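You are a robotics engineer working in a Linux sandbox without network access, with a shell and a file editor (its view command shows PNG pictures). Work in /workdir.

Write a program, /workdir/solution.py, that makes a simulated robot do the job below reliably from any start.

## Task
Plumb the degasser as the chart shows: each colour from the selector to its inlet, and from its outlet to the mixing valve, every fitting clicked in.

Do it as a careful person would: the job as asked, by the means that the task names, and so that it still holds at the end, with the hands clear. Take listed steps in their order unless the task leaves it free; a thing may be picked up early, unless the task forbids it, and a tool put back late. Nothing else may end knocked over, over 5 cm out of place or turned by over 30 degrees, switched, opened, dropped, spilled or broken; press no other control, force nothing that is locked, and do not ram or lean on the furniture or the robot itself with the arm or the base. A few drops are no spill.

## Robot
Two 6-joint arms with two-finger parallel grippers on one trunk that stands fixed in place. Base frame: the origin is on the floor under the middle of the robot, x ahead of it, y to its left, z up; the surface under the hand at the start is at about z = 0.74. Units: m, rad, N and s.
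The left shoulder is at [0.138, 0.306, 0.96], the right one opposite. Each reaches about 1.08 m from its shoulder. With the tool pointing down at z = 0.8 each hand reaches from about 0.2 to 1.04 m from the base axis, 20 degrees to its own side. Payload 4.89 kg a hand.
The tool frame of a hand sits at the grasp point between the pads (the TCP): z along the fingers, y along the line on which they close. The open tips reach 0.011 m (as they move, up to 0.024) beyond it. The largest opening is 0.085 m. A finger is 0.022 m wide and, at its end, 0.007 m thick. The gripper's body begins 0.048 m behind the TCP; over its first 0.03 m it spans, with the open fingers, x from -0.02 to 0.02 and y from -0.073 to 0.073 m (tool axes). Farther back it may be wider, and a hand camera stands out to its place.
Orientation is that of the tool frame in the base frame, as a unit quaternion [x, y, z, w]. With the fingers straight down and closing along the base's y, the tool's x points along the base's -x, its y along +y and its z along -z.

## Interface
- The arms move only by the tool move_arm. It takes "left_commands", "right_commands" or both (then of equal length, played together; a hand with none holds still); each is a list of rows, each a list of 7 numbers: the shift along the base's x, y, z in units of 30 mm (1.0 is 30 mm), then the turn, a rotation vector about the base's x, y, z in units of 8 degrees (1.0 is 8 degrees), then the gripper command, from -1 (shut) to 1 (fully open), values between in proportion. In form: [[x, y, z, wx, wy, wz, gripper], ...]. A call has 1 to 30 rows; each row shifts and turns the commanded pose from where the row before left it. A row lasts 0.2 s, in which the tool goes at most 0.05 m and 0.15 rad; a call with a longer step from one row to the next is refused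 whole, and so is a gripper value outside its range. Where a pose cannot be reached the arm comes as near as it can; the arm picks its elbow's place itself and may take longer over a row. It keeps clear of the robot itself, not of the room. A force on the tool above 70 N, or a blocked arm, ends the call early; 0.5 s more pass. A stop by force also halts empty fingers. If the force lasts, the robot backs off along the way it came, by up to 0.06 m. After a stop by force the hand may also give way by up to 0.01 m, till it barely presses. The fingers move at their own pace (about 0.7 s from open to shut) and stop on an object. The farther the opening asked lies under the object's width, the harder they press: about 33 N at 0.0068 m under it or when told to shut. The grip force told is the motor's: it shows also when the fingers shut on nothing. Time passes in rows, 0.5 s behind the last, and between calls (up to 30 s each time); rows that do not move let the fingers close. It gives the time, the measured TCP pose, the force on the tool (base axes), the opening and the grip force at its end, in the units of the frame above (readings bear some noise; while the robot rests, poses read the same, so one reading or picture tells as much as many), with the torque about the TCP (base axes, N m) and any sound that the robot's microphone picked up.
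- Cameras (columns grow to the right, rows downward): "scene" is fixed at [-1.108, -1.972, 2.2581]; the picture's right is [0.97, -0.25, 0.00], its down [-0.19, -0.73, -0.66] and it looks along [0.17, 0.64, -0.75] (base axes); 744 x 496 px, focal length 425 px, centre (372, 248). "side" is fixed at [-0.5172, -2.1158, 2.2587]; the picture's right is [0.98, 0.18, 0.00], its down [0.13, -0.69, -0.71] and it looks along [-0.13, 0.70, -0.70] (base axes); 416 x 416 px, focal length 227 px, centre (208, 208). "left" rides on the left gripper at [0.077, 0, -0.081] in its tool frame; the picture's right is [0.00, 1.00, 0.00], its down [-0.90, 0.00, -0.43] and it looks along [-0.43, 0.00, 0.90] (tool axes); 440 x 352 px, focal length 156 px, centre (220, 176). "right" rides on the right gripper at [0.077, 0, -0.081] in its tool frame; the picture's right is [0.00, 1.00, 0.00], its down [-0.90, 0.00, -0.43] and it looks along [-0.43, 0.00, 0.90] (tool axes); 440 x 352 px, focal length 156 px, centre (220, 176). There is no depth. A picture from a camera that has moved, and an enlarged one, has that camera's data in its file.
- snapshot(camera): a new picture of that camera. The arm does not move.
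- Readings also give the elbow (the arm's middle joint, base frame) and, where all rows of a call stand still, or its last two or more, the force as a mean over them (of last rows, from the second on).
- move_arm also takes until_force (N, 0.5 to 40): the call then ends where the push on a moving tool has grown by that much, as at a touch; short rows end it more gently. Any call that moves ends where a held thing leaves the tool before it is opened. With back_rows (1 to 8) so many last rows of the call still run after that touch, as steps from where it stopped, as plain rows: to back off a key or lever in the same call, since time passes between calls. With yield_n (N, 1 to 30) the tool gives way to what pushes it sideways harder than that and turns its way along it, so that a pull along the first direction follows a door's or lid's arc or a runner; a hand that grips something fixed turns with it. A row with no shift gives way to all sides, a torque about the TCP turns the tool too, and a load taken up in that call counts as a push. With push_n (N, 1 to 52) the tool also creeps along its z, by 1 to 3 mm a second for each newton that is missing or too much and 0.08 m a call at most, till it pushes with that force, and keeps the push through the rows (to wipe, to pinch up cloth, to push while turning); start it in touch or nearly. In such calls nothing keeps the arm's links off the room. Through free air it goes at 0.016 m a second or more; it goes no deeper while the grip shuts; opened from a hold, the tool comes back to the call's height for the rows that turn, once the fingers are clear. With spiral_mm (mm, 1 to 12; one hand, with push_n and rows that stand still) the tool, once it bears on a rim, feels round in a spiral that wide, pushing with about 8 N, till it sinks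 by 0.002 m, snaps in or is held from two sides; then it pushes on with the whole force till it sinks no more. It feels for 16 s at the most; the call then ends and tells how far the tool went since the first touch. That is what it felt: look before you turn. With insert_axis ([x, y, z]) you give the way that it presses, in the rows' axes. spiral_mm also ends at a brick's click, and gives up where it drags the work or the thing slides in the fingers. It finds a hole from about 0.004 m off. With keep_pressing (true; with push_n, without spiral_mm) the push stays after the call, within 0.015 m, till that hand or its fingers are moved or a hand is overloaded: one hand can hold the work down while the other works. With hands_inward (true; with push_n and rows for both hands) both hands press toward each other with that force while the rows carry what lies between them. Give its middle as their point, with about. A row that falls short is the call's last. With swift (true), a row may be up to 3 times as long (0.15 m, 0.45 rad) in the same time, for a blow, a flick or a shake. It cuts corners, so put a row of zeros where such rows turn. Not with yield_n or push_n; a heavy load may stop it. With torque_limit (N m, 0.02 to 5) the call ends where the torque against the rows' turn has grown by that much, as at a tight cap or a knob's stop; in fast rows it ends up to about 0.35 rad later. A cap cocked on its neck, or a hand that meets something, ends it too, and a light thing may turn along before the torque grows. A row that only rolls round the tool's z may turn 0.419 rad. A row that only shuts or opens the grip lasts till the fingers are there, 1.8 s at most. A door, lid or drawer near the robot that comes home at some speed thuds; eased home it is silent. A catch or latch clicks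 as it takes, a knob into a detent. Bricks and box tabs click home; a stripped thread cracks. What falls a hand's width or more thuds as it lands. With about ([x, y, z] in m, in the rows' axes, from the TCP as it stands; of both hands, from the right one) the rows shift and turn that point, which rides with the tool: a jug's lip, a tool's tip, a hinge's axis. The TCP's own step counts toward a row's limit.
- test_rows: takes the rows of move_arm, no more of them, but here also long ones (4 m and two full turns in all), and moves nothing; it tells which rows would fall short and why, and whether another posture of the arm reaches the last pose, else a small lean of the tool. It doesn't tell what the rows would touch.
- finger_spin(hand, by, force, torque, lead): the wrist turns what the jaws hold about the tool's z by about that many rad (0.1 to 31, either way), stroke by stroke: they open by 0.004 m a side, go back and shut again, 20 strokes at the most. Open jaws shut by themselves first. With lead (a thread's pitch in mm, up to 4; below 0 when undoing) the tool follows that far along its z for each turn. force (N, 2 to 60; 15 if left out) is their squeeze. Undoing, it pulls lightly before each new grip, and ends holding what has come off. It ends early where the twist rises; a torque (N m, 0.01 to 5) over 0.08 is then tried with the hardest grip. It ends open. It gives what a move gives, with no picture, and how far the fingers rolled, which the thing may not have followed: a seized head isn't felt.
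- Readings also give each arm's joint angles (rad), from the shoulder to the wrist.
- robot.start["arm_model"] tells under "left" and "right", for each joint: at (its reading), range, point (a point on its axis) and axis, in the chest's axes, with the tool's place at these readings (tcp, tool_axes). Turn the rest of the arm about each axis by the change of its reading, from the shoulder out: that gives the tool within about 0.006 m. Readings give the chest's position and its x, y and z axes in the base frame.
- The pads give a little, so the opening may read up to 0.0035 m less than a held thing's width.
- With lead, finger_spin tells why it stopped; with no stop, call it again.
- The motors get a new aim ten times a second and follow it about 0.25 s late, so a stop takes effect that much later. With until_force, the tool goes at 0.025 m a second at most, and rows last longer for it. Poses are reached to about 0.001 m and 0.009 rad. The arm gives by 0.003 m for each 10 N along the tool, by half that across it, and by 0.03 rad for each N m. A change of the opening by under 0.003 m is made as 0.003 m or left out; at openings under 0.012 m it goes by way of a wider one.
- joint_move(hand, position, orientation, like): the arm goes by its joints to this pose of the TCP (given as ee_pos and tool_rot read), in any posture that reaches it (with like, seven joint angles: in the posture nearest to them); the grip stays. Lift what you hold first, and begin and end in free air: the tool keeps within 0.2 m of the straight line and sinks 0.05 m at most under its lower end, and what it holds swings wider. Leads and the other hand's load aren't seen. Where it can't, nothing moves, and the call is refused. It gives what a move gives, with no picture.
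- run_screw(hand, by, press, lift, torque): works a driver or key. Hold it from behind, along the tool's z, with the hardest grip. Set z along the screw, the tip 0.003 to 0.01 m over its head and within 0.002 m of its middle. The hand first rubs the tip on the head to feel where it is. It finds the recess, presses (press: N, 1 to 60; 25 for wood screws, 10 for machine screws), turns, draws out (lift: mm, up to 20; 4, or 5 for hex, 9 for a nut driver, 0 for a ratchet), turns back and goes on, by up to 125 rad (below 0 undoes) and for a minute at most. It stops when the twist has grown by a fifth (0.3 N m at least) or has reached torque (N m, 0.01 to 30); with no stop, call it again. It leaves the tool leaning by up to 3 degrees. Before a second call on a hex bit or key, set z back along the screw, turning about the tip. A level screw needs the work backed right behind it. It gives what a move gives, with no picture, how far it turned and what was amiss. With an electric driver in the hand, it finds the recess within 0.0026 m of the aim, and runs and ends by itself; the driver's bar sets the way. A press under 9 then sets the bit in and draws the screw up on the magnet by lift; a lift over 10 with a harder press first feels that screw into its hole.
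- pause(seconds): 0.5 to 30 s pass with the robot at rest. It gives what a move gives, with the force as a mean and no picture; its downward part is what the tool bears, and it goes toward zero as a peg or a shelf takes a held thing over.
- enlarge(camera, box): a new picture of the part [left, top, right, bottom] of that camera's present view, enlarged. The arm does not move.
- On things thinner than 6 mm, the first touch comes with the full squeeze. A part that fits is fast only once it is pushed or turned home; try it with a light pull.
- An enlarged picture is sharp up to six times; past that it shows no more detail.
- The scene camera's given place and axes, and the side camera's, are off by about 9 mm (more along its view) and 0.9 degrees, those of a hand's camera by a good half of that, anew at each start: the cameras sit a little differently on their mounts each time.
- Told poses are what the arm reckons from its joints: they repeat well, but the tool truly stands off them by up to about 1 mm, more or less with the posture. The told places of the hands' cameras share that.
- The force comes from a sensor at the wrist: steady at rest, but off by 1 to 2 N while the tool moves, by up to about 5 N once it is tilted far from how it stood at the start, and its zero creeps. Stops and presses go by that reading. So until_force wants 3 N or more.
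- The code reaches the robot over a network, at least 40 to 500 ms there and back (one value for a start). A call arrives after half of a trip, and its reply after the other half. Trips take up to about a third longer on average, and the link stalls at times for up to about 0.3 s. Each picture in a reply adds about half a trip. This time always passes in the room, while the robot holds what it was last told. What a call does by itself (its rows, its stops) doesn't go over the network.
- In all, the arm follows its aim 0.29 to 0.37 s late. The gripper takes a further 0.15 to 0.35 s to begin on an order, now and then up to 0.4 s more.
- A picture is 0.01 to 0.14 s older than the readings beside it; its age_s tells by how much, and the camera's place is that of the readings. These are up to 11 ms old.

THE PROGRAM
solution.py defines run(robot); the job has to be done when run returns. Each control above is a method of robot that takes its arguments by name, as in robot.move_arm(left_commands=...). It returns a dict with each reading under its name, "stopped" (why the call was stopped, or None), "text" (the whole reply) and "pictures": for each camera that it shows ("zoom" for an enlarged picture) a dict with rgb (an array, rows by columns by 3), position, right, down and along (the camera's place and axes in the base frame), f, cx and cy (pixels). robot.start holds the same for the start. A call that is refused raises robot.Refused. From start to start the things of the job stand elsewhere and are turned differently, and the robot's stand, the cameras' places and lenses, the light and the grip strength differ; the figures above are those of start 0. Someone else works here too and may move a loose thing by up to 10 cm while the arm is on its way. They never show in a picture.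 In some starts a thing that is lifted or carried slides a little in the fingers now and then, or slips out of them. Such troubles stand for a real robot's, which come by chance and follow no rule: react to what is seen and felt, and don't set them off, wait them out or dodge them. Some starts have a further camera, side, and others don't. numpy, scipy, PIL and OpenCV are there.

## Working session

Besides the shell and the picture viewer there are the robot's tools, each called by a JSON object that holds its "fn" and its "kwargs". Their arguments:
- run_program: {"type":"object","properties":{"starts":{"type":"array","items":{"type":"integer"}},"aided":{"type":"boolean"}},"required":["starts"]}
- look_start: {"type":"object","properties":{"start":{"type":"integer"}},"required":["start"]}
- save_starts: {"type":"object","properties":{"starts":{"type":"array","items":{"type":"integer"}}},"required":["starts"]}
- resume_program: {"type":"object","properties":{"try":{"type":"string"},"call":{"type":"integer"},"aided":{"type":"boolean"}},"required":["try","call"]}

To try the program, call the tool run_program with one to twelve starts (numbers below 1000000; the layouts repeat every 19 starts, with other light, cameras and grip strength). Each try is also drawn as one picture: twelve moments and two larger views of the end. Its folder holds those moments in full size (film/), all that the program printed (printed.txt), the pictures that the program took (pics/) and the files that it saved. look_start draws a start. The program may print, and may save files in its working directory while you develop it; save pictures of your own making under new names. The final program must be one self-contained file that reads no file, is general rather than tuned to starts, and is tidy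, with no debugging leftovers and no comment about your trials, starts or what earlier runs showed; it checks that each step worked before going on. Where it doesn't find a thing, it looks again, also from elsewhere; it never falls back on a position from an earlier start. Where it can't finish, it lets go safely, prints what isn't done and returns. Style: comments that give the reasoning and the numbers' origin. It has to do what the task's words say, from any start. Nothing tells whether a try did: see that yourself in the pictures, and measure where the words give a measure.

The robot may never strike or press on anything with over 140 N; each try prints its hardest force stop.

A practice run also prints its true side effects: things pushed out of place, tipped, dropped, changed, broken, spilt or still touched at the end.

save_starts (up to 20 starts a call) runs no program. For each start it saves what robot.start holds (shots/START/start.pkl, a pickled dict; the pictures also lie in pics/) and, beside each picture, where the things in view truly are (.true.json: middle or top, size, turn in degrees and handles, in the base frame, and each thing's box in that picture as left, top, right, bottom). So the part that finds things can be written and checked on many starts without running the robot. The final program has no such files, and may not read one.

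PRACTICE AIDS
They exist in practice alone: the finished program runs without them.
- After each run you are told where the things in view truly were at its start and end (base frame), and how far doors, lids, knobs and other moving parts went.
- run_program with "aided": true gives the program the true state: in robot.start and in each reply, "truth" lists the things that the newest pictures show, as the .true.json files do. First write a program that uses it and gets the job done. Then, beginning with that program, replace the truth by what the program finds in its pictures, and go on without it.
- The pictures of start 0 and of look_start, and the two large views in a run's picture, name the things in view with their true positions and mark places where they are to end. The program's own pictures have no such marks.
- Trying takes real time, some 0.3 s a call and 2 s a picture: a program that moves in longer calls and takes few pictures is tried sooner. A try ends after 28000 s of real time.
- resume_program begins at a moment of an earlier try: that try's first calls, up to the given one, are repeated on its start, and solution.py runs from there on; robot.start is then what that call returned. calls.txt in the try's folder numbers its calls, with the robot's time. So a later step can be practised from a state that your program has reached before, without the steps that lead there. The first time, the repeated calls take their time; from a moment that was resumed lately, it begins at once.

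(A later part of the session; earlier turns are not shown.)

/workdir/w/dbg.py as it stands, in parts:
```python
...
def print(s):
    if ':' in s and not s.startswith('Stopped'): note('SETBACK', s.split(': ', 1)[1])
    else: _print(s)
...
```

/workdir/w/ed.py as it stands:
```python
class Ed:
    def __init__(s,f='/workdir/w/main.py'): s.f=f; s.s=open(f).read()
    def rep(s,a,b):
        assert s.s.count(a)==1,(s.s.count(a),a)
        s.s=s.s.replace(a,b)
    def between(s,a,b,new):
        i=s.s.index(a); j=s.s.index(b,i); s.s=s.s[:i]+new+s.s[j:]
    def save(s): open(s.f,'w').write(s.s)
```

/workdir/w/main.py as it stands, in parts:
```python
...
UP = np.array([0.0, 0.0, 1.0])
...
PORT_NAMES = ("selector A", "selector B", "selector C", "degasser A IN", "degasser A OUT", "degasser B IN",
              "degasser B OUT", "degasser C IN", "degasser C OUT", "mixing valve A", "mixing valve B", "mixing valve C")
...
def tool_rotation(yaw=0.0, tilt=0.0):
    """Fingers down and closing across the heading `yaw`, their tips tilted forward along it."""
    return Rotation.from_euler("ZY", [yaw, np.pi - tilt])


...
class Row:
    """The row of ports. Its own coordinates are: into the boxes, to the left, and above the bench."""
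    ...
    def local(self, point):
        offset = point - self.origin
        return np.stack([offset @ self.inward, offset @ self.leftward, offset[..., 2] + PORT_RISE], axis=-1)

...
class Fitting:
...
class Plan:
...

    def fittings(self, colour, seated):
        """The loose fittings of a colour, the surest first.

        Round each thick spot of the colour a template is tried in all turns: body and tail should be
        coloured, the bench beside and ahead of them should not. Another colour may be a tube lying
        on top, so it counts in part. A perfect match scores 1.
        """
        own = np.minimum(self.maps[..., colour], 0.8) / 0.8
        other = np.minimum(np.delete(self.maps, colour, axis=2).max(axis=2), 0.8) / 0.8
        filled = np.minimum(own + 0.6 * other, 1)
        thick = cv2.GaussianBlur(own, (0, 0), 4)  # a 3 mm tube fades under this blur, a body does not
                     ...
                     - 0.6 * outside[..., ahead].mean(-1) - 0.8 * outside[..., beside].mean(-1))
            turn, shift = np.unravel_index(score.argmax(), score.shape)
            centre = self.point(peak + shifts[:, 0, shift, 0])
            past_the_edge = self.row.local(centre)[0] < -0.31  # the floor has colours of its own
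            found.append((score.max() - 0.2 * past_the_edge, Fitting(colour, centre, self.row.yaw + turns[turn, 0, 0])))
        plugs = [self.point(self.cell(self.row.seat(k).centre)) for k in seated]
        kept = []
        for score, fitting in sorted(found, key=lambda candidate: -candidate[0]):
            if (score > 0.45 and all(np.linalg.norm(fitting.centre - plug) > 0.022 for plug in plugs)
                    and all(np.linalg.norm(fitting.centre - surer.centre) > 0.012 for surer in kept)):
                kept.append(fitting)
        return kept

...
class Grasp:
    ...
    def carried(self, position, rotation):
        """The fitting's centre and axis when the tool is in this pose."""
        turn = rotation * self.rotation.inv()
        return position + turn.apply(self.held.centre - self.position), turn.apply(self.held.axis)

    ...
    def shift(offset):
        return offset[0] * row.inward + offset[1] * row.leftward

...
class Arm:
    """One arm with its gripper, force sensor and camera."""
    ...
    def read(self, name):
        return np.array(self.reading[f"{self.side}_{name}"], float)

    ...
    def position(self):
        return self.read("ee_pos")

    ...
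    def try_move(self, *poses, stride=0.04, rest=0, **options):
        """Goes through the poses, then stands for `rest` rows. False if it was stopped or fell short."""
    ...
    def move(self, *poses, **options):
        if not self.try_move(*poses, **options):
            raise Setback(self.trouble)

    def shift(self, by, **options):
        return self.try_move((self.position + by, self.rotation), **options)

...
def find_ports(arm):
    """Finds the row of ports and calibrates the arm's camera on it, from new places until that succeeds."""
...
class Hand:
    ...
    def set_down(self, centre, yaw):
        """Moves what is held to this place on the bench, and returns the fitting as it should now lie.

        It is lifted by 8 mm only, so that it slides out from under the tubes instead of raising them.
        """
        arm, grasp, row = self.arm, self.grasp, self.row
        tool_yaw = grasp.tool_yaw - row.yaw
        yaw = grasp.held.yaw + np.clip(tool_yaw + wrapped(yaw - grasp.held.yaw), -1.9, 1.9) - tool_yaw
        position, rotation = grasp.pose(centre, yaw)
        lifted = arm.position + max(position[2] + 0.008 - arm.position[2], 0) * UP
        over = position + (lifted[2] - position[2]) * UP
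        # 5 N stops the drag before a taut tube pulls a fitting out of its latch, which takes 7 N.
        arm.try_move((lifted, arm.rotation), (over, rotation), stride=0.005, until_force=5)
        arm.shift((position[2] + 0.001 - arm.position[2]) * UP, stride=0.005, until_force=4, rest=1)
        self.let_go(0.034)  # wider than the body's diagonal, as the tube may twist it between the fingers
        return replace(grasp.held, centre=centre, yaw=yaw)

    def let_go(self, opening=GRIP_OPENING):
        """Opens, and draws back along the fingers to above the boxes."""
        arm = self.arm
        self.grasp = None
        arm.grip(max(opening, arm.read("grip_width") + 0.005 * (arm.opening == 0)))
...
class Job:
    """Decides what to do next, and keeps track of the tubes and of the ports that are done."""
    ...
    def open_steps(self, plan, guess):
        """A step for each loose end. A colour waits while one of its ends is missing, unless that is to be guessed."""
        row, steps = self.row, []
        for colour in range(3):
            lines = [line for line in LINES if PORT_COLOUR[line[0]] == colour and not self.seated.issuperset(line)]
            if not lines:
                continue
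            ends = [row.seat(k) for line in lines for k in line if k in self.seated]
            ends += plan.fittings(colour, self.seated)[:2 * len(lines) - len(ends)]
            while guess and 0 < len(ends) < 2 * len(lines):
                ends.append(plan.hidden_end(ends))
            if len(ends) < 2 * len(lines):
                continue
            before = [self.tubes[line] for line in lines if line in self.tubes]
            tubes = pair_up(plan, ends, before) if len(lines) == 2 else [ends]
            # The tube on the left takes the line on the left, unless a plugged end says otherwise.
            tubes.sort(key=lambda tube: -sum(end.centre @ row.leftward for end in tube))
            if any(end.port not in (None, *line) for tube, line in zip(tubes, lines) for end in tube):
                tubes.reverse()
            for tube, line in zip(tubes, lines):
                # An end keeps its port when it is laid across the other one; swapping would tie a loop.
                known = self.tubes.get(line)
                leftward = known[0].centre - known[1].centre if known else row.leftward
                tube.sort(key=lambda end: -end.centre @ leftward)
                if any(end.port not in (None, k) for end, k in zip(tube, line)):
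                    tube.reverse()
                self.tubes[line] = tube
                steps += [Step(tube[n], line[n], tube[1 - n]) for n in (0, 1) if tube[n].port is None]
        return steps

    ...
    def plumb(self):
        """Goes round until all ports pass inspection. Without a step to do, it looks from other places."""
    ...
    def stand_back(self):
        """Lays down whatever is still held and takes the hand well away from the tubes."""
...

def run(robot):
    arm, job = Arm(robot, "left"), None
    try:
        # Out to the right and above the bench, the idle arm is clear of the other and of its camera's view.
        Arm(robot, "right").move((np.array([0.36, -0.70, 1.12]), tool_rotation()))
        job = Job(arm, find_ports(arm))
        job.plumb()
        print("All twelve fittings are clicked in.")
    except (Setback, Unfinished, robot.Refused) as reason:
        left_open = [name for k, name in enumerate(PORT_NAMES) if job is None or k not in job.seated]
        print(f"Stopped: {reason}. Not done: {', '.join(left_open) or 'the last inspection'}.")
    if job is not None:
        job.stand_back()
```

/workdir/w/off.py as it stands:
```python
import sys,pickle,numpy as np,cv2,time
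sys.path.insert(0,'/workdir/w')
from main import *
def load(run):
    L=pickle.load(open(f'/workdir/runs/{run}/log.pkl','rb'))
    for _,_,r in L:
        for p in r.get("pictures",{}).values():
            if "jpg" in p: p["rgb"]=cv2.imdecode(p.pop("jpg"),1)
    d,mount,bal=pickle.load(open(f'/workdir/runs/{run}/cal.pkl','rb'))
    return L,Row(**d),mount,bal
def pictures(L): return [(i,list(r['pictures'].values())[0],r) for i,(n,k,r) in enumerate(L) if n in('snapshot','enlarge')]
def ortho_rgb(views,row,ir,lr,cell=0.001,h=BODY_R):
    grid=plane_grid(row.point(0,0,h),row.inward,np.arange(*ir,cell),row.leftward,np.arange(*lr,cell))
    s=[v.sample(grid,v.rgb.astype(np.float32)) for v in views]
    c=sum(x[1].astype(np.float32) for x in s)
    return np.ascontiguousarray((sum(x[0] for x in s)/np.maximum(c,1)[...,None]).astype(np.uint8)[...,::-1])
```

View /tmp/a.png

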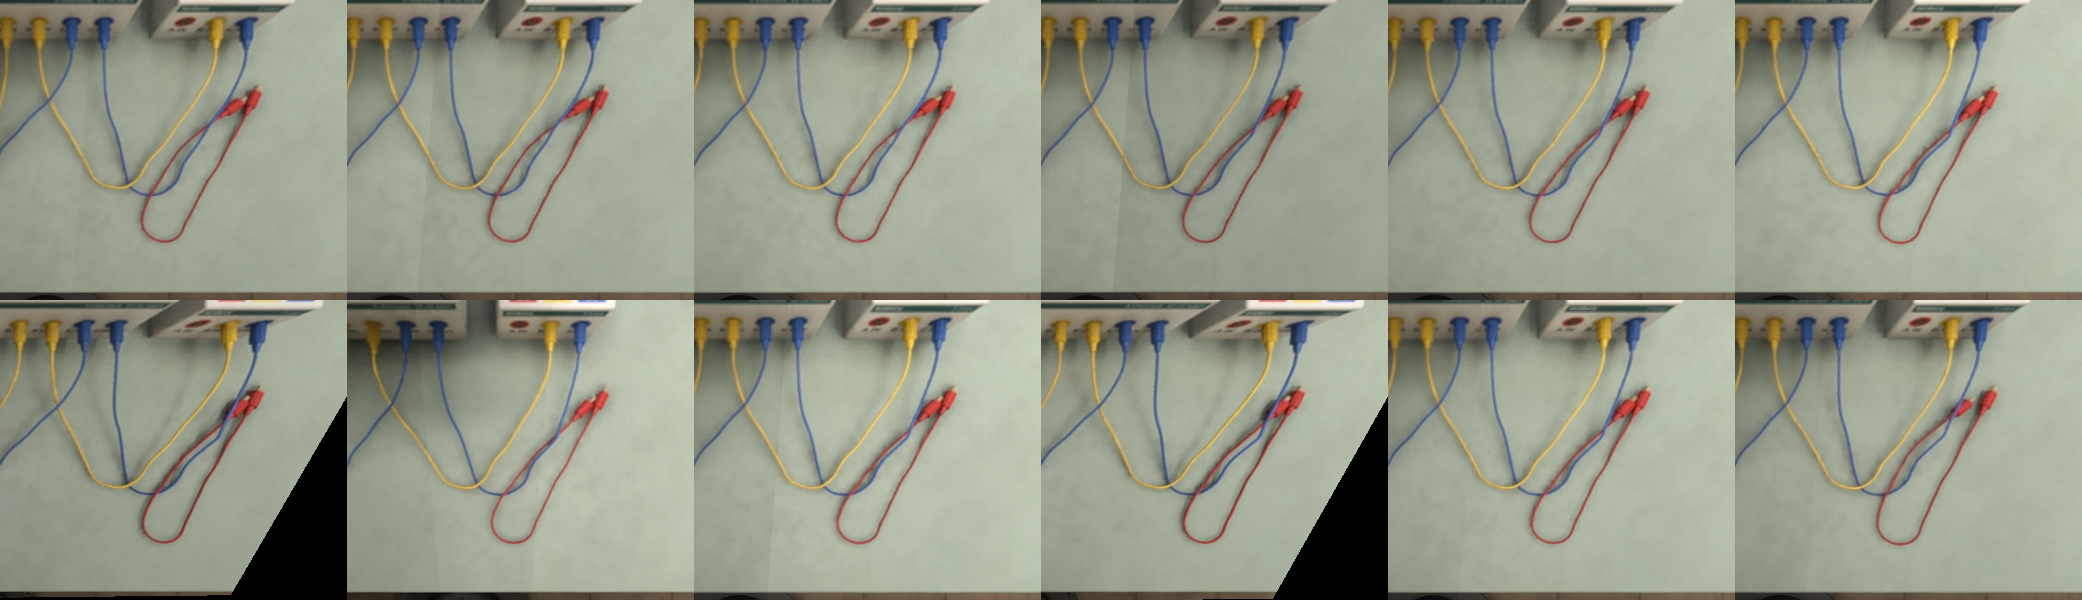

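```bash
cd /workdir/w; cat > d13.py <<'E'
from off import *
import glob,re
for d in sorted(glob.glob('/workdir/runs/0[12][18]_*')):
    try: T=open(d+'/notes.txt').read()
    except: continue
    bs=T.split('== ')[1:]
    if 'TUBE' not in T: continue
    L=pickle.load(open(d+'/log.pkl','rb')); row=Row(**pickle.load(open(d+'/cal.pkl','rb'))[0])
    for b,b2 in zip(bs,bs[1:]):
        if 'TUBE' in b:
            i0,i1=int(b.split()[3]),int(b2.split()[3])
            p=np.array(eval(re.search(r'above (\[.*?\])',b)[1]))/1000
            ms=[(i,r) for i,(n,k,r) in list(enumerate(L))[i0:i1] if n=='move_arm']
            shut=[(i,r) for i,r in ms if r['left_grip_width']<0.01]
            if not shut: continue
            F=lambda r:[row.local(np.array(t['centre'])) for t in r['truth'] if 'fitting' in t['name']]
            f0=F(ms[0][1]); j=np.argmin([np.linalg.norm(f-p) for f in f0]); f1=F(ms[-2][1])
            mv=min(np.linalg.norm(f-f0[j]) for f in f1)
            a,z=(row.local(np.array(r['left_ee_pos'])) for r in (shut[0][1],shut[-1][1]))
            print(d[-11:],i0,[r['left_grip_width'] for i,r in shut],'z',round(a[2]*1000,1),shut[0][1]['left_ft_force'],'hand',np.round((z-a)[:2]*1000),'fit moved',round(mv*1000),[r['stopped'][30:60] for i,r in ms if r['stopped']][-1:])
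E
python3 d13.py
```

```text
018_start15 241 [0.0012, 0.0012, 0.0012] z 23.9 [0.0, 0.2, 0.1] hand [-19.  18.] fit moved 5 ['the force on the tool changed ']
018_start17 251 [0.0018, 0.0018, 0.0018] z 23.5 [0.0, 0.8, -0.1] hand [-24.  11.] fit moved 28 ['the force on the tool changed ']
018_start17 313 [0.0024, 0.0024, 0.0024] z 23.2 [-0.6, 0.6, 0.1] hand [-20.  18.] fit moved 0 []
018_start20 517 [0.0028, 0.0028, 0.0028] z 24.1 [-1.4, 1.1, 0.8] hand [14. 24.] fit moved 17 ['the force on the tool changed ']
/018_start6 444 [0.008, 0.008, 0.008] z 26.3 [0.0, 0.2, 4.1] hand [-11. -48.] fit moved 46 ['the force on the tool changed ']
/018_start6 478 [0.0006, 0.0006, 0.0006] z 24.0 [-0.5, 0.1, 1.1] hand [-34.  -4.] fit moved 20 [' the force on the tool changed']
/018_start8 194 [0.0007, 0.0007, 0.0007] z 23.9 [0.2, -0.3, 0.0] hand [-49. -28.] fit moved 10 [' the force on the tool changed']
/018_start8 222 [0.0023, 0.002, 0.002] z 23.9 [-0.3, -0.6, 0.5] hand [-78.  54.] fit moved 54 ['the force on the tool changed ']
021_start40 314 [0.0024, 0.0024, 0.0024] z 24.1 [1.2, -1.1, 1.3] hand [16. 24.] fit moved 19 ['the force on the tool changed ']
021_start44 426 [0.0023, 0.0023, 0.0023] z 23.8 [0.6, 0.4, 0.5] hand [-7. -4.] fit moved 0 ['the force on the tool changed ']
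021_start44 463 [0.0021, 0.0021, 0.0021] z 23.8 [0.4, 0.2, 0.4] hand [-5. -4.] fit moved 1 ['the force on the tool changed ']
021_start44 513 [0.0021, 0.0021, 0.0021] z 23.7 [0.6, 0.3, 0.6] hand [ 0. 17.] fit moved 13 ['the force on the tool changed ']
021_start46 254 [0.0015, 0.0015, 0.0015] z 26.4 [0.2, 0.1, 0.3] hand [-59. -24.] fit moved 56 ['the force on the tool changed ']
021_start49 122 [0.0025, 0.0025, 0.0025] z 24.1 [-0.5, -0.7, -0.4] hand [-86.  79.] fit moved 67 ['the force on the tool changed ']
021_start49 321 [0.0025, 0.0025, 0.0025] z 24.2 [-0.2, -0.3, -0.2] hand [-36.  12.] fit moved 24 ['the force on the tool changed ']
```

```bash
cd /workdir/w; python3 - <<'E'
from off import *
L,row,mount,bal=load('021_start44')
for i in list(range(426,443)):
    n,k,r=L[i]
    if n=='move_arm':
        c=np.array(k['left_commands'])
        print(i,len(c),np.round(c[:,:3].sum(0)*30),np.round(row.local(np.array(r['left_ee_pos']))*1000),r['left_grip_width'],r['left_ft_force'],(r['stopped'] or '')[:150],'REACH' if 'out of reach' in r['text'] else '', round(r['left_joint angles'][3],2))
E
grep -A3 "aside 9 call 426" ../runs/021_start44/notes.txt
```

```text
426 10 [  87. -275. -179.] [ -27. -276.  159.] 0.0208 [0.2, 0.1, 0.1]   0.36
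429 10 [-103.   52.  -76.] [-130. -223.   84.] 0.0208 [0.5, 0.1, 0.5]   1.19
430 11 [ -0.  -1. -49.] [-130. -224.   35.] 0.016 [0.4, 0.2, 0.5]   1.2
431 2 [-0.  0.  0.] [-130. -224.   35.] 0.016 [0.4, 0.3, 0.7]   1.2
432 2 [-0.  0.  0.] [-131. -224.   36.] 0.016 [0.5, 0.4, 0.5]   1.2
433 2 [ 1.  0. -1.] [-130. -223.   34.] 0.016 [0.2, 0.3, 0.4]   1.2
434 2 [-0. -1.  1.] [-130. -224.   36.] 0.016 [0.6, 0.4, -0.1]   1.2
435 6 [ -0.   0. -13.] [-131. -223.   24.] 0.016 [0.3, 0.3, 0.6] stopped in row 6 (left hand): the force on the tool changed by as much as was asked; the commanded pose now lies on the row's line, as far along as th  1.21
436 3 [0. 0. 0.] [-130. -223.   24.] 0.0023 [0.6, 0.4, 0.5]   1.21
437 8 [-24. -12.   8.] [-137. -228.   32.] 0.0023 [3.2, -0.1, 0.6] stopped in row 6 (left hand): the force on the tool changed by as much as was asked; the commanded pose now lies on the row's line, as far along as th  1.21
438 3 [ 0.  0. -7.] [-137. -227.   25.] 0.0023 [5.2, -1.2, 2.1]   1.22
439 3 [0. 0. 0.] [-137. -227.   25.] 0.0344 [0.5, 0.1, 0.6]   1.21
440 6 [-0. -0. 54.] [-138. -227.   78.] 0.0344 [0.4, 0.0, -0.1]   1.19
441 3 [-0. -0. 81.] [-138. -227.  159.] 0.0344 [0.7, -0.2, -0.5]   1.12
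442 8 [ 25. 227. 180.] [-114.    0.  339.] 0.0212 [0.4, 0.2, -0.2]   1.32
== aside 9 call 426 seated [0, 1, 2, 3, 5, 6, 7, 8, 10, 11] 4
above [-80.9, -297.8, 6.9] -24.4 0 TUBE
set down [-105.0, -310.0, 7.0] -24.4
== aside 9 call 445 seated [0, 1, 2, 3, 5, 6, 7, 8, 10, 11] 4
```

```bash
cd /workdir/w; cp main.py main_v4.py; python3 - <<'E'
from ed import Ed
e=Ed()
e.rep('''        """Moves what is held to this place on the bench, and returns the fitting as it should now lie.
''','''        """Moves what is held toward this place on the bench, and returns the fitting as it should now lie.
''')
e.rep('''        # 5 N stops the drag before a taut tube pulls a fitting out of its latch, which takes 7 N.
        arm.try_move((lifted, arm.rotation), (over, rotation), stride=0.005, until_force=5)
        arm.shift((position[2] + 0.001 - arm.position[2]) * UP, stride=0.005, until_force=4, rest=1)
        self.let_go(0.034)  # wider than the body's diagonal, as the tube may twist it between the fingers
        return replace(grasp.held, centre=centre, yaw=yaw)
''','''        # 5 N stops the drag before a taut tube pulls a fitting out of its latch, which takes 7 N.
        # Going back by 2 cm then slackens that tube, so that it slides off the fingers as they rise.
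        if not arm.try_move((lifted, arm.rotation), (over, rotation), stride=0.005, until_force=5):
            back = (lifted - arm.position) * [1, 1, 0]
            arm.shift(back * 0.02 / max(np.linalg.norm(back), 0.02), stride=0.005)
        arm.shift((position[2] + 0.001 - arm.position[2]) * UP, stride=0.005, until_force=4, rest=1)
        centre, axis = grasp.carried(arm.position, arm.rotation)
        self.let_go(0.034)  # wider than the body's diagonal, as the tube may twist it between the fingers
        return Fitting(grasp.held.colour, centre, np.arctan2(axis[1], axis[0]))
''')
e.rep('''    def fittings(self, colour, seated):
        """The loose fittings of a colour, the surest first.
''','''    def fittings(self, colour, seated, least=0.45):
        """The loose fittings of a colour that score at `least` this much, the surest first.
''')
e.rep("if (score > 0.45 and all(","if (score > least and all(")
e.rep('''            while guess and 0 < len(ends)''','''            if guess and not ends:  # two ends that lie against each other both score badly
                ends = plan.fittings(colour, self.seated, least=0.0)[:1]
            while guess and 0 < len(ends)''')
e.between('''def run(robot):''','''        job.stand_back()
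''','''def run(robot):
    arm, job, obstacle = Arm(robot, "left"), None, None
    try:
        # Out to the right and above the bench, the idle arm is clear of the other and of its camera's view.
        Arm(robot, "right").move((np.array([0.36, -0.70, 1.12]), tool_rotation()))
        job = Job(arm, find_ports(arm))
        job.plumb()
    except (Setback, Unfinished, robot.Refused) as reason:
        obstacle = reason
    if job is not None:
''')
e.s+='''    if obstacle is None:
        print("All twelve fittings are clicked in.")
    else:
        left_open = [name for k, name in enumerate(PORT_NAMES) if job is None or k not in job.seated]
        print(f"Stopped: {obstacle}. Not done: {', '.join(left_open) or 'the last inspection'}.")
'''
e.save()
E
tail -32 main.py; python3 - <<'E'
import ast,re
s=open('/workdir/w/main.py').read()
t=ast.parse(s)
names=[n.name for n in ast.walk(t) if isinstance(n,(ast.FunctionDef,ast.ClassDef))]+[x.id for n in t.body if isinstance(n,ast.Assign) for x in ast.walk(n.targets[0]) if isinstance(x,ast.Name)]
print('unused',[n for n in names if len(re.findall(r'\b'+n+r'\b',s))<2])
print([l for l in s.split('\n') if re.search(r'\b(trial|tries|start \d|earlier run|truth|open\(|pickle|debug|note\()',l)])
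print(max(map(len,s.split('\n'))))
E
cp main.py ../solution.py
```

```text
            steps = self.open_steps(plan, guess=in_vain >= len(VIEWPOINTS))
            in_vain = 0 if steps else in_vain + 1
            if steps:
                self.advance(plan, steps)
        raise Unfinished("too many rounds went by")

    def stand_back(self):
        """Lays down whatever is still held and takes the hand well away from the tubes."""
        hand, row = self.hand, self.row
        if hand.grasp is not None:
            inward, leftward, _ = row.local(hand.back_out())
            hand.set_down(row.point(min(inward, -0.1), leftward, BODY_R), row.yaw)
        hand.let_go()
        self.arm.try_move(camera_pose(row.point(-0.19, 0.0, 0.42), row.yaw, 0.0))


def run(robot):
    arm, job, obstacle = Arm(robot, "left"), None, None
    try:
        # Out to the right and above the bench, the idle arm is clear of the other and of its camera's view.
        Arm(robot, "right").move((np.array([0.36, -0.70, 1.12]), tool_rotation()))
        job = Job(arm, find_ports(arm))
        job.plumb()
    except (Setback, Unfinished, robot.Refused) as reason:
        obstacle = reason
    if job is not None:
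        job.stand_back()
    if obstacle is None:
        print("All twelve fittings are clicked in.")
    else:
        left_open = [name for k, name in enumerate(PORT_NAMES) if job is None or k not in job.seated]
        print(f"Stopped: {obstacle}. Not done: {', '.join(left_open) or 'the last inspection'}.")
unused ['run']
[]
124
```

{"fn": "run_program", "kwargs": {"starts": [60,61,64,70,72,73,75,63,65,74,58,59], "aided": false}}

```text
start 60: the program ran to its end; ended at 855 s after 536 calls; force stops 0; side effects: none; picture: runs/022_start60/film.png
truly, at the start (base frame, m): red tube middle [0.418, 0.241, 0.743]; red fitting middle [0.543, 0.249, 0.747], turned 81.0 degrees; red fitting middle [0.535, 0.196, 0.747], turned 81.0 degrees; yellow tube middle [0.387, 0.096, 0.744]; yellow fitting middle [0.495, 0.152, 0.747], turned 99.0 degrees; yellow fitting middle [0.516, 0.099, 0.747], turned 105.0 degrees; blue tube middle [0.416, 0.322, 0.743]; blue fitting middle [0.535, 0.362, 0.747], turned 96.0 degrees; blue fitting middle [0.541, 0.308, 0.747], turned 96.0 degrees; red tube middle [0.416, -0.165, 0.743]; red fitting middle [0.543, -0.168, 0.747], turned 75.0 degrees; red fitting middle [0.528, -0.22, 0.747], turned 75.0 degrees; yellow tube middle [0.419, 0.063, 0.743]; yellow fitting middle [0.542, 0.038, 0.747], turned 65.0 degrees; yellow fitting middle [0.519, -0.011, 0.747], turned 68.0 degrees; blue tube middle [0.378, -0.089, 0.743]
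truly, at the end (base frame, m): red tube middle [0.501, 0.233, 0.762]; red fitting middle [0.612, 0.332, 0.788], turned 90.0 degrees; red fitting middle [0.612, 0.165, 0.788], turned 90.0 degrees; yellow tube middle [0.504, 0.203, 0.763]; yellow fitting middle [0.612, 0.296, 0.788], turned 90.0 degrees; yellow fitting middle [0.612, 0.089, 0.788], turned 90.0 degrees; blue tube middle [0.508, 0.135, 0.765]; blue fitting middle [0.612, 0.26, 0.788], turned 90.0 degrees; blue fitting middle [0.612, 0.013, 0.788], turned 90.0 degrees; red tube middle [0.508, 0.003, 0.764]; red fitting middle [0.612, 0.127, 0.788], turned 90.0 degrees; red fitting middle [0.612, -0.12, 0.788], turned 90.0 degrees; yellow tube middle [0.502, -0.053, 0.762]; yellow fitting middle [0.611, 0.051, 0.788], turned 90.0 degrees; yellow fitting middle [0.612, -0.156, 0.788], turned 90.0 degrees; blue tube middle [0.498, -0.103, 0.762]
All twelve fittings are clicked in.

start 61: the program ran to its end; ended at 842 s after 484 calls; force stops 0; side effects: none; picture: runs/022_start61/film.png
truly, at the start (base frame, m): red tube middle [0.443, 0.273, 0.743]; red fitting middle [0.566, 0.255, 0.747], turned 73.0 degrees; red fitting middle [0.549, 0.203, 0.747], turned 68.0 degrees; yellow tube middle [0.443, 0.101, 0.743]; yellow fitting middle [0.56, 0.145, 0.747], turned 98.0 degrees; yellow fitting middle [0.568, 0.092, 0.747], turned 98.0 degrees; blue tube middle [0.425, 0.375, 0.743]; blue fitting middle [0.545, 0.35, 0.747], turned 78.0 degrees; blue fitting middle [0.529, 0.305, 0.747], turned 61.0 degrees; red tube middle [0.406, -0.204, 0.743]; red fitting middle [0.53, -0.187, 0.747], turned 85.0 degrees; red fitting middle [0.526, -0.241, 0.747], turned 85.0 degrees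; yellow tube middle [0.454, 0.023, 0.743]; yellow fitting middle [0.576, 0.045, 0.747], turned 92.0 degrees; yellow fitting middle [0.576, -0.009, 0.747], turned 88.0 degrees; blue tube middle [0.358, -0.053, 0.743]
truly, at the end (base frame, m): red tube middle [0.498, 0.246, 0.762]; red fitting middle [0.612, 0.332, 0.788], turned 90.0 degrees; red fitting middle [0.612, 0.165, 0.788], turned 90.0 degrees; yellow tube middle [0.503, 0.19, 0.763]; yellow fitting middle [0.612, 0.296, 0.788], turned 91.0 degrees; yellow fitting middle [0.612, 0.089, 0.788], turned 90.0 degrees; blue tube middle [0.508, 0.135, 0.765]; blue fitting middle [0.612, 0.26, 0.788], turned 90.0 degrees; blue fitting middle [0.612, 0.013, 0.788], turned 90.0 degrees; red tube middle [0.508, 0.003, 0.764]; red fitting middle [0.612, 0.127, 0.788], turned 90.0 degrees; red fitting middle [0.612, -0.12, 0.788], turned 90.0 degrees; yellow tube middle [0.503, -0.051, 0.764]; yellow fitting middle [0.612, 0.051, 0.788], turned 90.0 degrees; yellow fitting middle [0.612, -0.156, 0.788], turned 90.0 degrees; blue tube middle [0.498, -0.105, 0.762]
All twelve fittings are clicked in.

start 64: the program ran to its end; ended at 770 s after 464 calls; force stops 0; side effects: none; picture: runs/022_start64/film.png
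truly, at the start (base frame, m): red tube middle [0.456, 0.321, 0.743]; red fitting middle [0.577, 0.355, 0.747], turned 93.0 degrees; red fitting middle [0.579, 0.301, 0.747], turned 93.0 degrees; yellow tube middle [0.387, 0.25, 0.743]; yellow fitting middle [0.512, 0.232, 0.747], turned 69.0 degrees; yellow fitting middle [0.492, 0.181, 0.747], turned 69.0 degrees; blue tube middle [0.414, 0.432, 0.743]; blue fitting middle [0.531, 0.476, 0.747], turned 98.0 degrees; blue fitting middle [0.539, 0.423, 0.747], turned 98.0 degrees; red tube middle [0.412, -0.074, 0.744]; red fitting middle [0.537, -0.089, 0.747], turned 73.0 degrees; red fitting middle [0.518, -0.141, 0.747], turned 71.0 degrees; yellow tube middle [0.457, 0.105, 0.743]; yellow fitting middle [0.578, 0.136, 0.747], turned 92.0 degrees; yellow fitting middle [0.58, 0.082, 0.747], turned 92.0 degrees; blue tube middle [0.458, -0.037, 0.743]
truly, at the end (base frame, m): red tube middle [0.498, 0.345, 0.762]; red fitting middle [0.612, 0.432, 0.788], turned 90.0 degrees; red fitting middle [0.611, 0.265, 0.788], turned 90.0 degrees; yellow tube middle [0.503, 0.29, 0.763]; yellow fitting middle [0.612, 0.396, 0.788], turned 90.0 degrees; yellow fitting middle [0.612, 0.189, 0.788], turned 90.0 degrees; blue tube middle [0.508, 0.236, 0.766]; blue fitting middle [0.612, 0.36, 0.788], turned 90.0 degrees; blue fitting middle [0.612, 0.113, 0.788], turned 90.0 degrees; red tube middle [0.509, 0.103, 0.765]; red fitting middle [0.612, 0.227, 0.788], turned 90.0 degrees; red fitting middle [0.612, -0.02, 0.788], turned 90.0 degrees; yellow tube middle [0.503, 0.049, 0.764]; yellow fitting middle [0.612, 0.151, 0.788], turned 90.0 degrees; yellow fitting middle [0.612, -0.056, 0.788], turned 90.0 degrees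; blue tube middle [0.499, -0.008, 0.762]
All twelve fittings are clicked in.

start 70: the program ran to its end; ended at 1016 s after 575 calls; force stops 0; side effects: none; picture: runs/022_start70/film.png
truly, at the start (base frame, m): red tube middle [0.395, 0.188, 0.743]; red fitting middle [0.509, 0.241, 0.747], turned 102.0 degrees; red fitting middle [0.521, 0.188, 0.747], turned 102.0 degrees; yellow tube middle [0.446, 0.075, 0.743]; yellow fitting middle [0.552, 0.143, 0.747], turned 111.0 degrees; yellow fitting middle [0.57, 0.093, 0.747], turned 111.0 degrees; blue tube middle [0.43, 0.396, 0.743]; blue fitting middle [0.552, 0.369, 0.747], turned 65.0 degrees; blue fitting middle [0.529, 0.319, 0.747], turned 65.0 degrees; red tube middle [0.459, -0.232, 0.743]; red fitting middle [0.574, -0.181, 0.747], turned 102.0 degrees; red fitting middle [0.584, -0.234, 0.747], turned 102.0 degrees; yellow tube middle [0.443, -0.015, 0.743]; yellow fitting middle [0.558, 0.035, 0.747], turned 101.0 degrees; yellow fitting middle [0.569, -0.018, 0.747], turned 101.0 degrees; blue tube middle [0.369, -0.104, 0.743]
truly, at the end (base frame, m): red tube middle [0.498, 0.246, 0.762]; red fitting middle [0.611, 0.332, 0.788], turned 90.0 degrees; red fitting middle [0.612, 0.165, 0.788], turned 90.0 degrees; yellow tube middle [0.502, 0.192, 0.763]; yellow fitting middle [0.611, 0.296, 0.788], turned 90.0 degrees; yellow fitting middle [0.611, 0.089, 0.788], turned 90.0 degrees; blue tube middle [0.508, 0.136, 0.764]; blue fitting middle [0.612, 0.26, 0.788], turned 90.0 degrees; blue fitting middle [0.612, 0.013, 0.788], turned 90.0 degrees; red tube middle [0.508, 0.004, 0.765]; red fitting middle [0.612, 0.127, 0.788], turned 90.0 degrees; red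 fitting middle [0.612, -0.12, 0.788], turned 90.0 degrees; yellow tube middle [0.503, -0.052, 0.761]; yellow fitting middle [0.611, 0.051, 0.788], turned 90.0 degrees; yellow fitting middle [0.612, -0.156, 0.788], turned 90.0 degrees; blue tube middle [0.502, -0.115, 0.763]
mixing valve C: something lies under a finger
All twelve fittings are clicked in.

start 72: the program ran to its end; ended at 1033 s after 573 calls; force stops 0; side effects: none; picture: runs/022_start72/film.png
truly, at the start (base frame, m): red tube middle [0.46, 0.209, 0.743]; red fitting middle [0.58, 0.251, 0.747], turned 98.0 degrees; red fitting middle [0.583, 0.198, 0.747], turned 90.0 degrees; yellow tube middle [0.478, 0.141, 0.744]; yellow fitting middle [0.602, 0.152, 0.747], turned 87.0 degrees; yellow fitting middle [0.596, 0.099, 0.747], turned 84.0 degrees; blue tube middle [0.495, 0.439, 0.743]; blue fitting middle [0.608, 0.386, 0.747], turned 53.0 degrees; blue fitting middle [0.576, 0.343, 0.747], turned 53.0 degrees; red tube middle [0.455, -0.144, 0.745]; red fitting middle [0.58, -0.167, 0.747], turned 70.0 degrees; red fitting middle [0.556, -0.216, 0.747], turned 66.0 degrees; yellow tube middle [0.469, -0.05, 0.744]; yellow fitting middle [0.565, 0.03, 0.747], turned 118.0 degrees; yellow fitting middle [0.591, -0.018, 0.747], turned 117.0 degrees; blue tube middle [0.465, -0.103, 0.744]
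truly, at the end (base frame, m): red tube middle [0.548, 0.245, 0.763]; red fitting middle [0.661, 0.332, 0.788], turned 90.0 degrees; red fitting middle [0.661, 0.165, 0.788], turned 90.0 degrees; yellow tube middle [0.553, 0.193, 0.76]; yellow fitting middle [0.661, 0.296, 0.788], turned 90.0 degrees; yellow fitting middle [0.661, 0.089, 0.788], turned 90.0 degrees; blue tube middle [0.557, 0.137, 0.767]; blue fitting middle [0.662, 0.26, 0.788], turned 90.0 degrees; blue fitting middle [0.661, 0.013, 0.788], turned 90.0 degrees; red tube middle [0.57, -0.01, 0.765]; red fitting middle [0.661, 0.127, 0.788], turned 90.0 degrees; red fitting middle [0.662, -0.12, 0.788], turned 90.0 degrees; yellow tube middle [0.588, -0.015, 0.774]; yellow fitting middle [0.662, 0.051, 0.788], turned 90.0 degrees; yellow fitting middle [0.662, -0.156, 0.788], turned 89.0 degrees; blue tube middle [0.57, -0.063, 0.765]
All twelve fittings are clicked in.

start 73: the program ran to its end; ended at 793 s after 442 calls; force stops 0; side effects: none; picture: runs/022_start73/film.png
truly, at the start (base frame, m): red tube middle [0.414, 0.272, 0.745]; red fitting middle [0.501, 0.343, 0.747], turned 106.0 degrees; red fitting middle [0.548, 0.302, 0.747], turned 106.0 degrees; yellow tube middle [0.416, 0.245, 0.744]; yellow fitting middle [0.542, 0.259, 0.747], turned 86.0 degrees; yellow fitting middle [0.533, 0.209, 0.747], turned 83.0 degrees; blue tube middle [0.414, 0.497, 0.743]; blue fitting middle [0.533, 0.456, 0.747], turned 58.0 degrees; blue fitting middle [0.505, 0.41, 0.747], turned 58.0 degrees; red tube middle [0.389, -0.116, 0.743]; red fitting middle [0.511, -0.089, 0.747], turned 90.0 degrees; red fitting middle [0.511, -0.143, 0.747], turned 90.0 degrees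; yellow tube middle [0.447, 0.182, 0.743]; yellow fitting middle [0.565, 0.136, 0.747], turned 62.0 degrees; yellow fitting middle [0.533, 0.093, 0.747], turned 56.0 degrees; blue tube middle [0.44, 0.013, 0.743]
truly, at the end (base frame, m): red tube middle [0.498, 0.346, 0.763]; red fitting middle [0.612, 0.432, 0.788], turned 90.0 degrees; red fitting middle [0.612, 0.265, 0.788], turned 90.0 degrees; yellow tube middle [0.503, 0.293, 0.761]; yellow fitting middle [0.612, 0.396, 0.788], turned 90.0 degrees; yellow fitting middle [0.611, 0.189, 0.788], turned 90.0 degrees; blue tube middle [0.508, 0.235, 0.766]; blue fitting middle [0.611, 0.36, 0.788], turned 90.0 degrees; blue fitting middle [0.612, 0.113, 0.788], turned 90.0 degrees; red tube middle [0.508, 0.103, 0.765]; red fitting middle [0.611, 0.227, 0.788], turned 90.0 degrees; red fitting middle [0.611, -0.02, 0.788], turned 90.0 degrees; yellow tube middle [0.503, 0.038, 0.762]; yellow fitting middle [0.611, 0.151, 0.788], turned 90.0 degrees; yellow fitting middle [0.611, -0.056, 0.788], turned 90.0 degrees; blue tube middle [0.501, 0.007, 0.761]
All twelve fittings are clicked in.

start 75: the program ran to its end; ended at 871 s after 528 calls; force stops 0; side effects: none; picture: runs/022_start75/film.png
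truly, at the start (base frame, m): red tube middle [0.492, 0.248, 0.743]; red fitting middle [0.6, 0.312, 0.747], turned 108.0 degrees; red fitting middle [0.617, 0.261, 0.747], turned 108.0 degrees; yellow tube middle [0.459, 0.141, 0.743]; yellow fitting middle [0.564, 0.21, 0.747], turned 111.0 degrees; yellow fitting middle [0.583, 0.16, 0.747], turned 111.0 degrees; blue tube middle [0.409, 0.373, 0.743]; blue fitting middle [0.531, 0.402, 0.747], turned 91.0 degrees; blue fitting middle [0.532, 0.348, 0.747], turned 91.0 degrees; red tube middle [0.485, -0.148, 0.743]; red fitting middle [0.61, -0.137, 0.747], turned 83.0 degrees; red fitting middle [0.603, -0.191, 0.747], turned 83.0 degrees; yellow tube middle [0.477, 0.05, 0.743]; yellow fitting middle [0.596, 0.092, 0.747], turned 97.0 degrees; yellow fitting middle [0.602, 0.038, 0.747], turned 97.0 degrees; blue tube middle [0.498, -0.037, 0.743]
truly, at the end (base frame, m): red tube middle [0.547, 0.292, 0.762]; red fitting middle [0.662, 0.382, 0.788], turned 90.0 degrees; red fitting middle [0.661, 0.215, 0.787], turned 91.0 degrees; yellow tube middle [0.553, 0.244, 0.762]; yellow fitting middle [0.661, 0.346, 0.788], turned 90.0 degrees; yellow fitting middle [0.662, 0.139, 0.788], turned 90.0 degrees; blue tube middle [0.558, 0.185, 0.765]; blue fitting middle [0.662, 0.31, 0.788], turned 90.0 degrees; blue fitting middle [0.662, 0.063, 0.787], turned 90.0 degrees; red tube middle [0.558, 0.054, 0.765]; red fitting middle [0.662, 0.177, 0.788], turned 90.0 degrees; red fitting middle [0.661, -0.07, 0.788], turned 90.0 degrees; yellow tube middle [0.553, 0.001, 0.762]; yellow fitting middle [0.662, 0.101, 0.788], turned 90.0 degrees; yellow fitting middle [0.662, -0.106, 0.788], turned 90.0 degrees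; blue tube middle [0.55, -0.051, 0.762]
All twelve fittings are clicked in.

start 63: the program ran to its end; ended at 1022 s after 596 calls; force stops 0; side effects: none; picture: runs/022_start63/film.png
truly, at the start (base frame, m): red tube middle [0.529, 0.238, 0.743]; red fitting middle [0.652, 0.266, 0.747], turned 91.0 degrees; red fitting middle [0.652, 0.212, 0.747], turned 91.0 degrees; yellow tube middle [0.507, 0.121, 0.743]; yellow fitting middle [0.623, 0.169, 0.747], turned 100.0 degrees; yellow fitting middle [0.633, 0.115, 0.747], turned 100.0 degrees; blue tube middle [0.485, 0.339, 0.743]; blue fitting middle [0.605, 0.377, 0.747], turned 95.0 degrees; blue fitting middle [0.61, 0.323, 0.747], turned 95.0 degrees; red tube middle [0.532, -0.189, 0.743]; red fitting middle [0.655, -0.173, 0.747], turned 88.0 degrees; red fitting middle [0.653, -0.228, 0.747], turned 83.0 degrees; yellow tube middle [0.533, 0.037, 0.743]; yellow fitting middle [0.654, 0.069, 0.747], turned 92.0 degrees; yellow fitting middle [0.656, 0.015, 0.747], turned 92.0 degrees; blue tube middle [0.489, -0.13, 0.743]
truly, at the end (base frame, m): red tube middle [0.598, 0.245, 0.763]; red fitting middle [0.712, 0.332, 0.788], turned 90.0 degrees; red fitting middle [0.711, 0.165, 0.788], turned 90.0 degrees; yellow tube middle [0.603, 0.192, 0.762]; yellow fitting middle [0.711, 0.296, 0.788], turned 90.0 degrees; yellow fitting middle [0.711, 0.089, 0.788], turned 90.0 degrees; blue tube middle [0.608, 0.135, 0.765]; blue fitting middle [0.712, 0.26, 0.788], turned 90.0 degrees; blue fitting middle [0.712, 0.013, 0.788], turned 90.0 degrees; red tube middle [0.619, -0.016, 0.772]; red fitting middle [0.711, 0.127, 0.788], turned 91.0 degrees; red fitting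 middle [0.712, -0.12, 0.788], turned 90.0 degrees; yellow tube middle [0.611, -0.028, 0.761]; yellow fitting middle [0.712, 0.051, 0.788], turned 90.0 degrees; yellow fitting middle [0.712, -0.156, 0.788], turned 90.0 degrees; blue tube middle [0.631, -0.069, 0.77]
degasser B OUT: stopped in row 12 (left hand): the held thing left the tool; the commanded pose is now the measured one
mixing valve A: something lies under a finger
mixing valve A: something lies under a finger
degasser A OUT: something lies under a finger
All twelve fittings are clicked in.

start 65: the program ran to its end; ended at 1022 s after 591 calls; force stops 0; side effects: none; picture: runs/022_start65/film.png
truly, at the start (base frame, m): red tube middle [0.549, 0.191, 0.744]; red fitting middle [0.661, 0.244, 0.747], turned 105.0 degrees; red fitting middle [0.677, 0.19, 0.747], turned 99.0 degrees; yellow tube middle [0.559, 0.179, 0.743]; yellow fitting middle [0.675, 0.133, 0.747], turned 57.0 degrees; yellow fitting middle [0.647, 0.089, 0.747], turned 60.0 degrees; blue tube middle [0.53, 0.402, 0.743]; blue fitting middle [0.655, 0.391, 0.747], turned 73.0 degrees; blue fitting middle [0.638, 0.339, 0.747], turned 73.0 degrees; red tube middle [0.492, -0.228, 0.743]; red fitting middle [0.61, -0.185, 0.747], turned 98.0 degrees; red fitting middle [0.617, -0.238, 0.747], turned 98.0 degrees; yellow tube middle [0.527, -0.038, 0.744]; yellow fitting middle [0.626, 0.037, 0.747], turned 109.0 degrees; yellow fitting middle [0.65, -0.012, 0.747], turned 111.0 degrees; blue tube middle [0.543, -0.068, 0.744]
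truly, at the end (base frame, m): red tube middle [0.613, 0.263, 0.76]; red fitting middle [0.712, 0.332, 0.788], turned 90.0 degrees; red fitting middle [0.711, 0.166, 0.788], turned 88.0 degrees; yellow tube middle [0.616, 0.21, 0.771]; yellow fitting middle [0.712, 0.296, 0.788], turned -90.0 degrees; yellow fitting middle [0.712, 0.089, 0.788], turned 90.0 degrees; blue tube middle [0.608, 0.136, 0.764]; blue fitting middle [0.711, 0.26, 0.788], turned 90.0 degrees; blue fitting middle [0.712, 0.013, 0.788], turned 90.0 degrees; red tube middle [0.608, 0.002, 0.764]; red fitting middle [0.711, 0.127, 0.788], turned 90.0 degrees; red fitting middle [0.712, -0.12, 0.788], turned 90.0 degrees; yellow tube middle [0.602, -0.052, 0.763]; yellow fitting middle [0.711, 0.051, 0.788], turned 90.0 degrees; yellow fitting middle [0.712, -0.156, 0.788], turned 90.0 degrees; blue tube middle [0.598, -0.105, 0.762]
All twelve fittings are clicked in.

start 74: the program ran to its end; ended at 935 s after 539 calls; force stops 0; side effects: none; picture: runs/022_start74/film.png
truly, at the start (base frame, m): red tube middle [0.442, 0.144, 0.743]; red fitting middle [0.528, 0.235, 0.747], turned 120.0 degrees; red fitting middle [0.558, 0.189, 0.747], turned 123.0 degrees; yellow tube middle [0.407, 0.131, 0.744]; yellow fitting middle [0.533, 0.138, 0.747], turned 87.0 degrees; yellow fitting middle [0.523, 0.089, 0.747], turned 81.0 degrees; blue tube middle [0.453, 0.333, 0.743]; blue fitting middle [0.563, 0.394, 0.747], turned 107.0 degrees; blue fitting middle [0.578, 0.343, 0.747], turned 107.0 degrees; red tube middle [0.453, -0.147, 0.743]; red fitting middle [0.576, -0.162, 0.747], turned 75.0 degrees; red fitting middle [0.56, -0.212, 0.747], turned 72.0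 degrees; yellow tube middle [0.403, 0.006, 0.743]; yellow fitting middle [0.522, 0.046, 0.747], turned 96.0 degrees; yellow fitting middle [0.527, -0.007, 0.747], turned 96.0 degrees; blue tube middle [0.427, -0.1, 0.743]
truly, at the end (base frame, m): red tube middle [0.505, 0.23, 0.757]; red fitting middle [0.612, 0.332, 0.788], turned 90.0 degrees; red fitting middle [0.612, 0.165, 0.788], turned 90.0 degrees; yellow tube middle [0.504, 0.202, 0.761]; yellow fitting middle [0.611, 0.296, 0.788], turned 90.0 degrees; yellow fitting middle [0.612, 0.089, 0.788], turned 90.0 degrees; blue tube middle [0.508, 0.134, 0.765]; blue fitting middle [0.612, 0.26, 0.788], turned 90.0 degrees; blue fitting middle [0.612, 0.013, 0.788], turned 90.0 degrees; red tube middle [0.509, -0.005, 0.765]; red fitting middle [0.611, 0.127, 0.788], turned 90.0 degrees; red fitting middle [0.612, -0.12, 0.788], turned 90.0 degrees; yellow tube middle [0.512, -0.028, 0.762]; yellow fitting middle [0.611, 0.051, 0.788], turned 90.0 degrees; yellow fitting middle [0.612, -0.156, 0.788], turned 89.0 degrees; blue tube middle [0.498, -0.105, 0.762]
All twelve fittings are clicked in.

start 58: the program ran to its end; ended at 1021 s after 576 calls; force stops 0; side effects: none; picture: runs/022_start58/film.png
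truly, at the start (base frame, m): red tube middle [0.347, 0.197, 0.743]; red fitting middle [0.459, 0.253, 0.747], turned 104.0 degrees; red fitting middle [0.472, 0.2, 0.747], turned 104.0 degrees; yellow tube middle [0.298, 0.143, 0.744]; yellow fitting middle [0.424, 0.16, 0.747], turned 84.0 degrees; yellow fitting middle [0.417, 0.106, 0.747], turned 83.0 degrees; blue tube middle [0.275, 0.247, 0.743]; blue fitting middle [0.396, 0.278, 0.747], turned 92.0 degrees; blue fitting middle [0.398, 0.224, 0.747], turned 89.0 degrees; red tube middle [0.351, -0.228, 0.743]; red fitting middle [0.46, -0.166, 0.747], turned 107.0 degrees; red fitting middle [0.476, -0.217, 0.747], turned 107.0 degrees; yellow tube middle [0.327, -0.015, 0.743]; yellow fitting middle [0.434, 0.051, 0.747], turned 109.0 degrees; yellow fitting middle [0.452, 0.0, 0.747], turned 109.0 degrees; blue tube middle [0.34, -0.123, 0.743]
truly, at the end (base frame, m): red tube middle [0.399, 0.255, 0.762]; red fitting middle [0.512, 0.332, 0.788], turned 90.0 degrees; red fitting middle [0.512, 0.165, 0.788], turned 90.0 degrees; yellow tube middle [0.403, 0.183, 0.763]; yellow fitting middle [0.512, 0.296, 0.788], turned 90.0 degrees; yellow fitting middle [0.512, 0.089, 0.788], turned 90.0 degrees; blue tube middle [0.411, 0.144, 0.768]; blue fitting middle [0.512, 0.26, 0.788], turned 91.0 degrees; blue fitting middle [0.511, 0.013, 0.788], turned 90.0 degrees; red tube middle [0.407, 0.005, 0.766]; red fitting middle [0.511, 0.127, 0.788], turned 90.0 degrees; red fitting middle [0.512, -0.12, 0.788], turned 90.0 degrees; yellow tube middle [0.403, -0.052, 0.762]; yellow fitting middle [0.512, 0.051, 0.788], turned 90.0 degrees; yellow fitting middle [0.512, -0.156, 0.788], turned 90.0 degrees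; blue tube middle [0.402, -0.114, 0.763]
degasser A OUT: something lies under a finger
All twelve fittings are clicked in.

start 59: the program ran to its end; ended at 996 s after 544 calls; force stops 0; side effects: none; picture: runs/022_start59/film.png
truly, at the start (base frame, m): red tube middle [0.394, 0.164, 0.743]; red fitting middle [0.518, 0.177, 0.747], turned 84.0 degrees; red fitting middle [0.512, 0.124, 0.747], turned 84.0 degrees; yellow tube middle [0.5, 0.134, 0.743]; yellow fitting middle [0.617, 0.179, 0.747], turned 98.0 degrees; yellow fitting middle [0.625, 0.125, 0.747], turned 98.0 degrees; blue tube middle [0.394, 0.312, 0.743]; blue fitting middle [0.517, 0.338, 0.747], turned 90.0 degrees; blue fitting middle [0.517, 0.284, 0.747], turned 90.0 degrees; red tube middle [0.42, -0.206, 0.743]; red fitting middle [0.538, -0.176, 0.747], turned 96.0 degrees; red fitting middle [0.545, -0.223, 0.747], turned 99.0 degrees; yellow tube middle [0.432, -0.003, 0.743]; yellow fitting middle [0.545, 0.051, 0.747], turned 103.0 degrees; yellow fitting middle [0.557, -0.002, 0.747], turned 103.0 degrees; blue tube middle [0.504, -0.169, 0.743]
truly, at the end (base frame, m): red tube middle [0.55, 0.24, 0.762]; red fitting middle [0.662, 0.332, 0.788], turned 90.0 degrees; red fitting middle [0.661, 0.165, 0.788], turned 90.0 degrees; yellow tube middle [0.554, 0.205, 0.762]; yellow fitting middle [0.661, 0.296, 0.788], turned 90.0 degrees; yellow fitting middle [0.662, 0.089, 0.788], turned 90.0 degrees; blue tube middle [0.558, 0.136, 0.765]; blue fitting middle [0.662, 0.26, 0.788], turned 90.0 degrees; blue fitting middle [0.661, 0.013, 0.788], turned 89.0 degrees; red tube middle [0.559, -0.007, 0.766]; red fitting middle [0.662, 0.127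, 0.788], turned 90.0 degrees; red fitting middle [0.662, -0.12, 0.788], turned 90.0 degrees; yellow tube middle [0.555, -0.038, 0.763]; yellow fitting middle [0.661, 0.051, 0.788], turned 90.0 degrees; yellow fitting middle [0.662, -0.156, 0.788], turned 90.0 degrees; blue tube middle [0.549, -0.103, 0.761]
selector A: something lies under a finger
All twelve fittings are clicked in.
```

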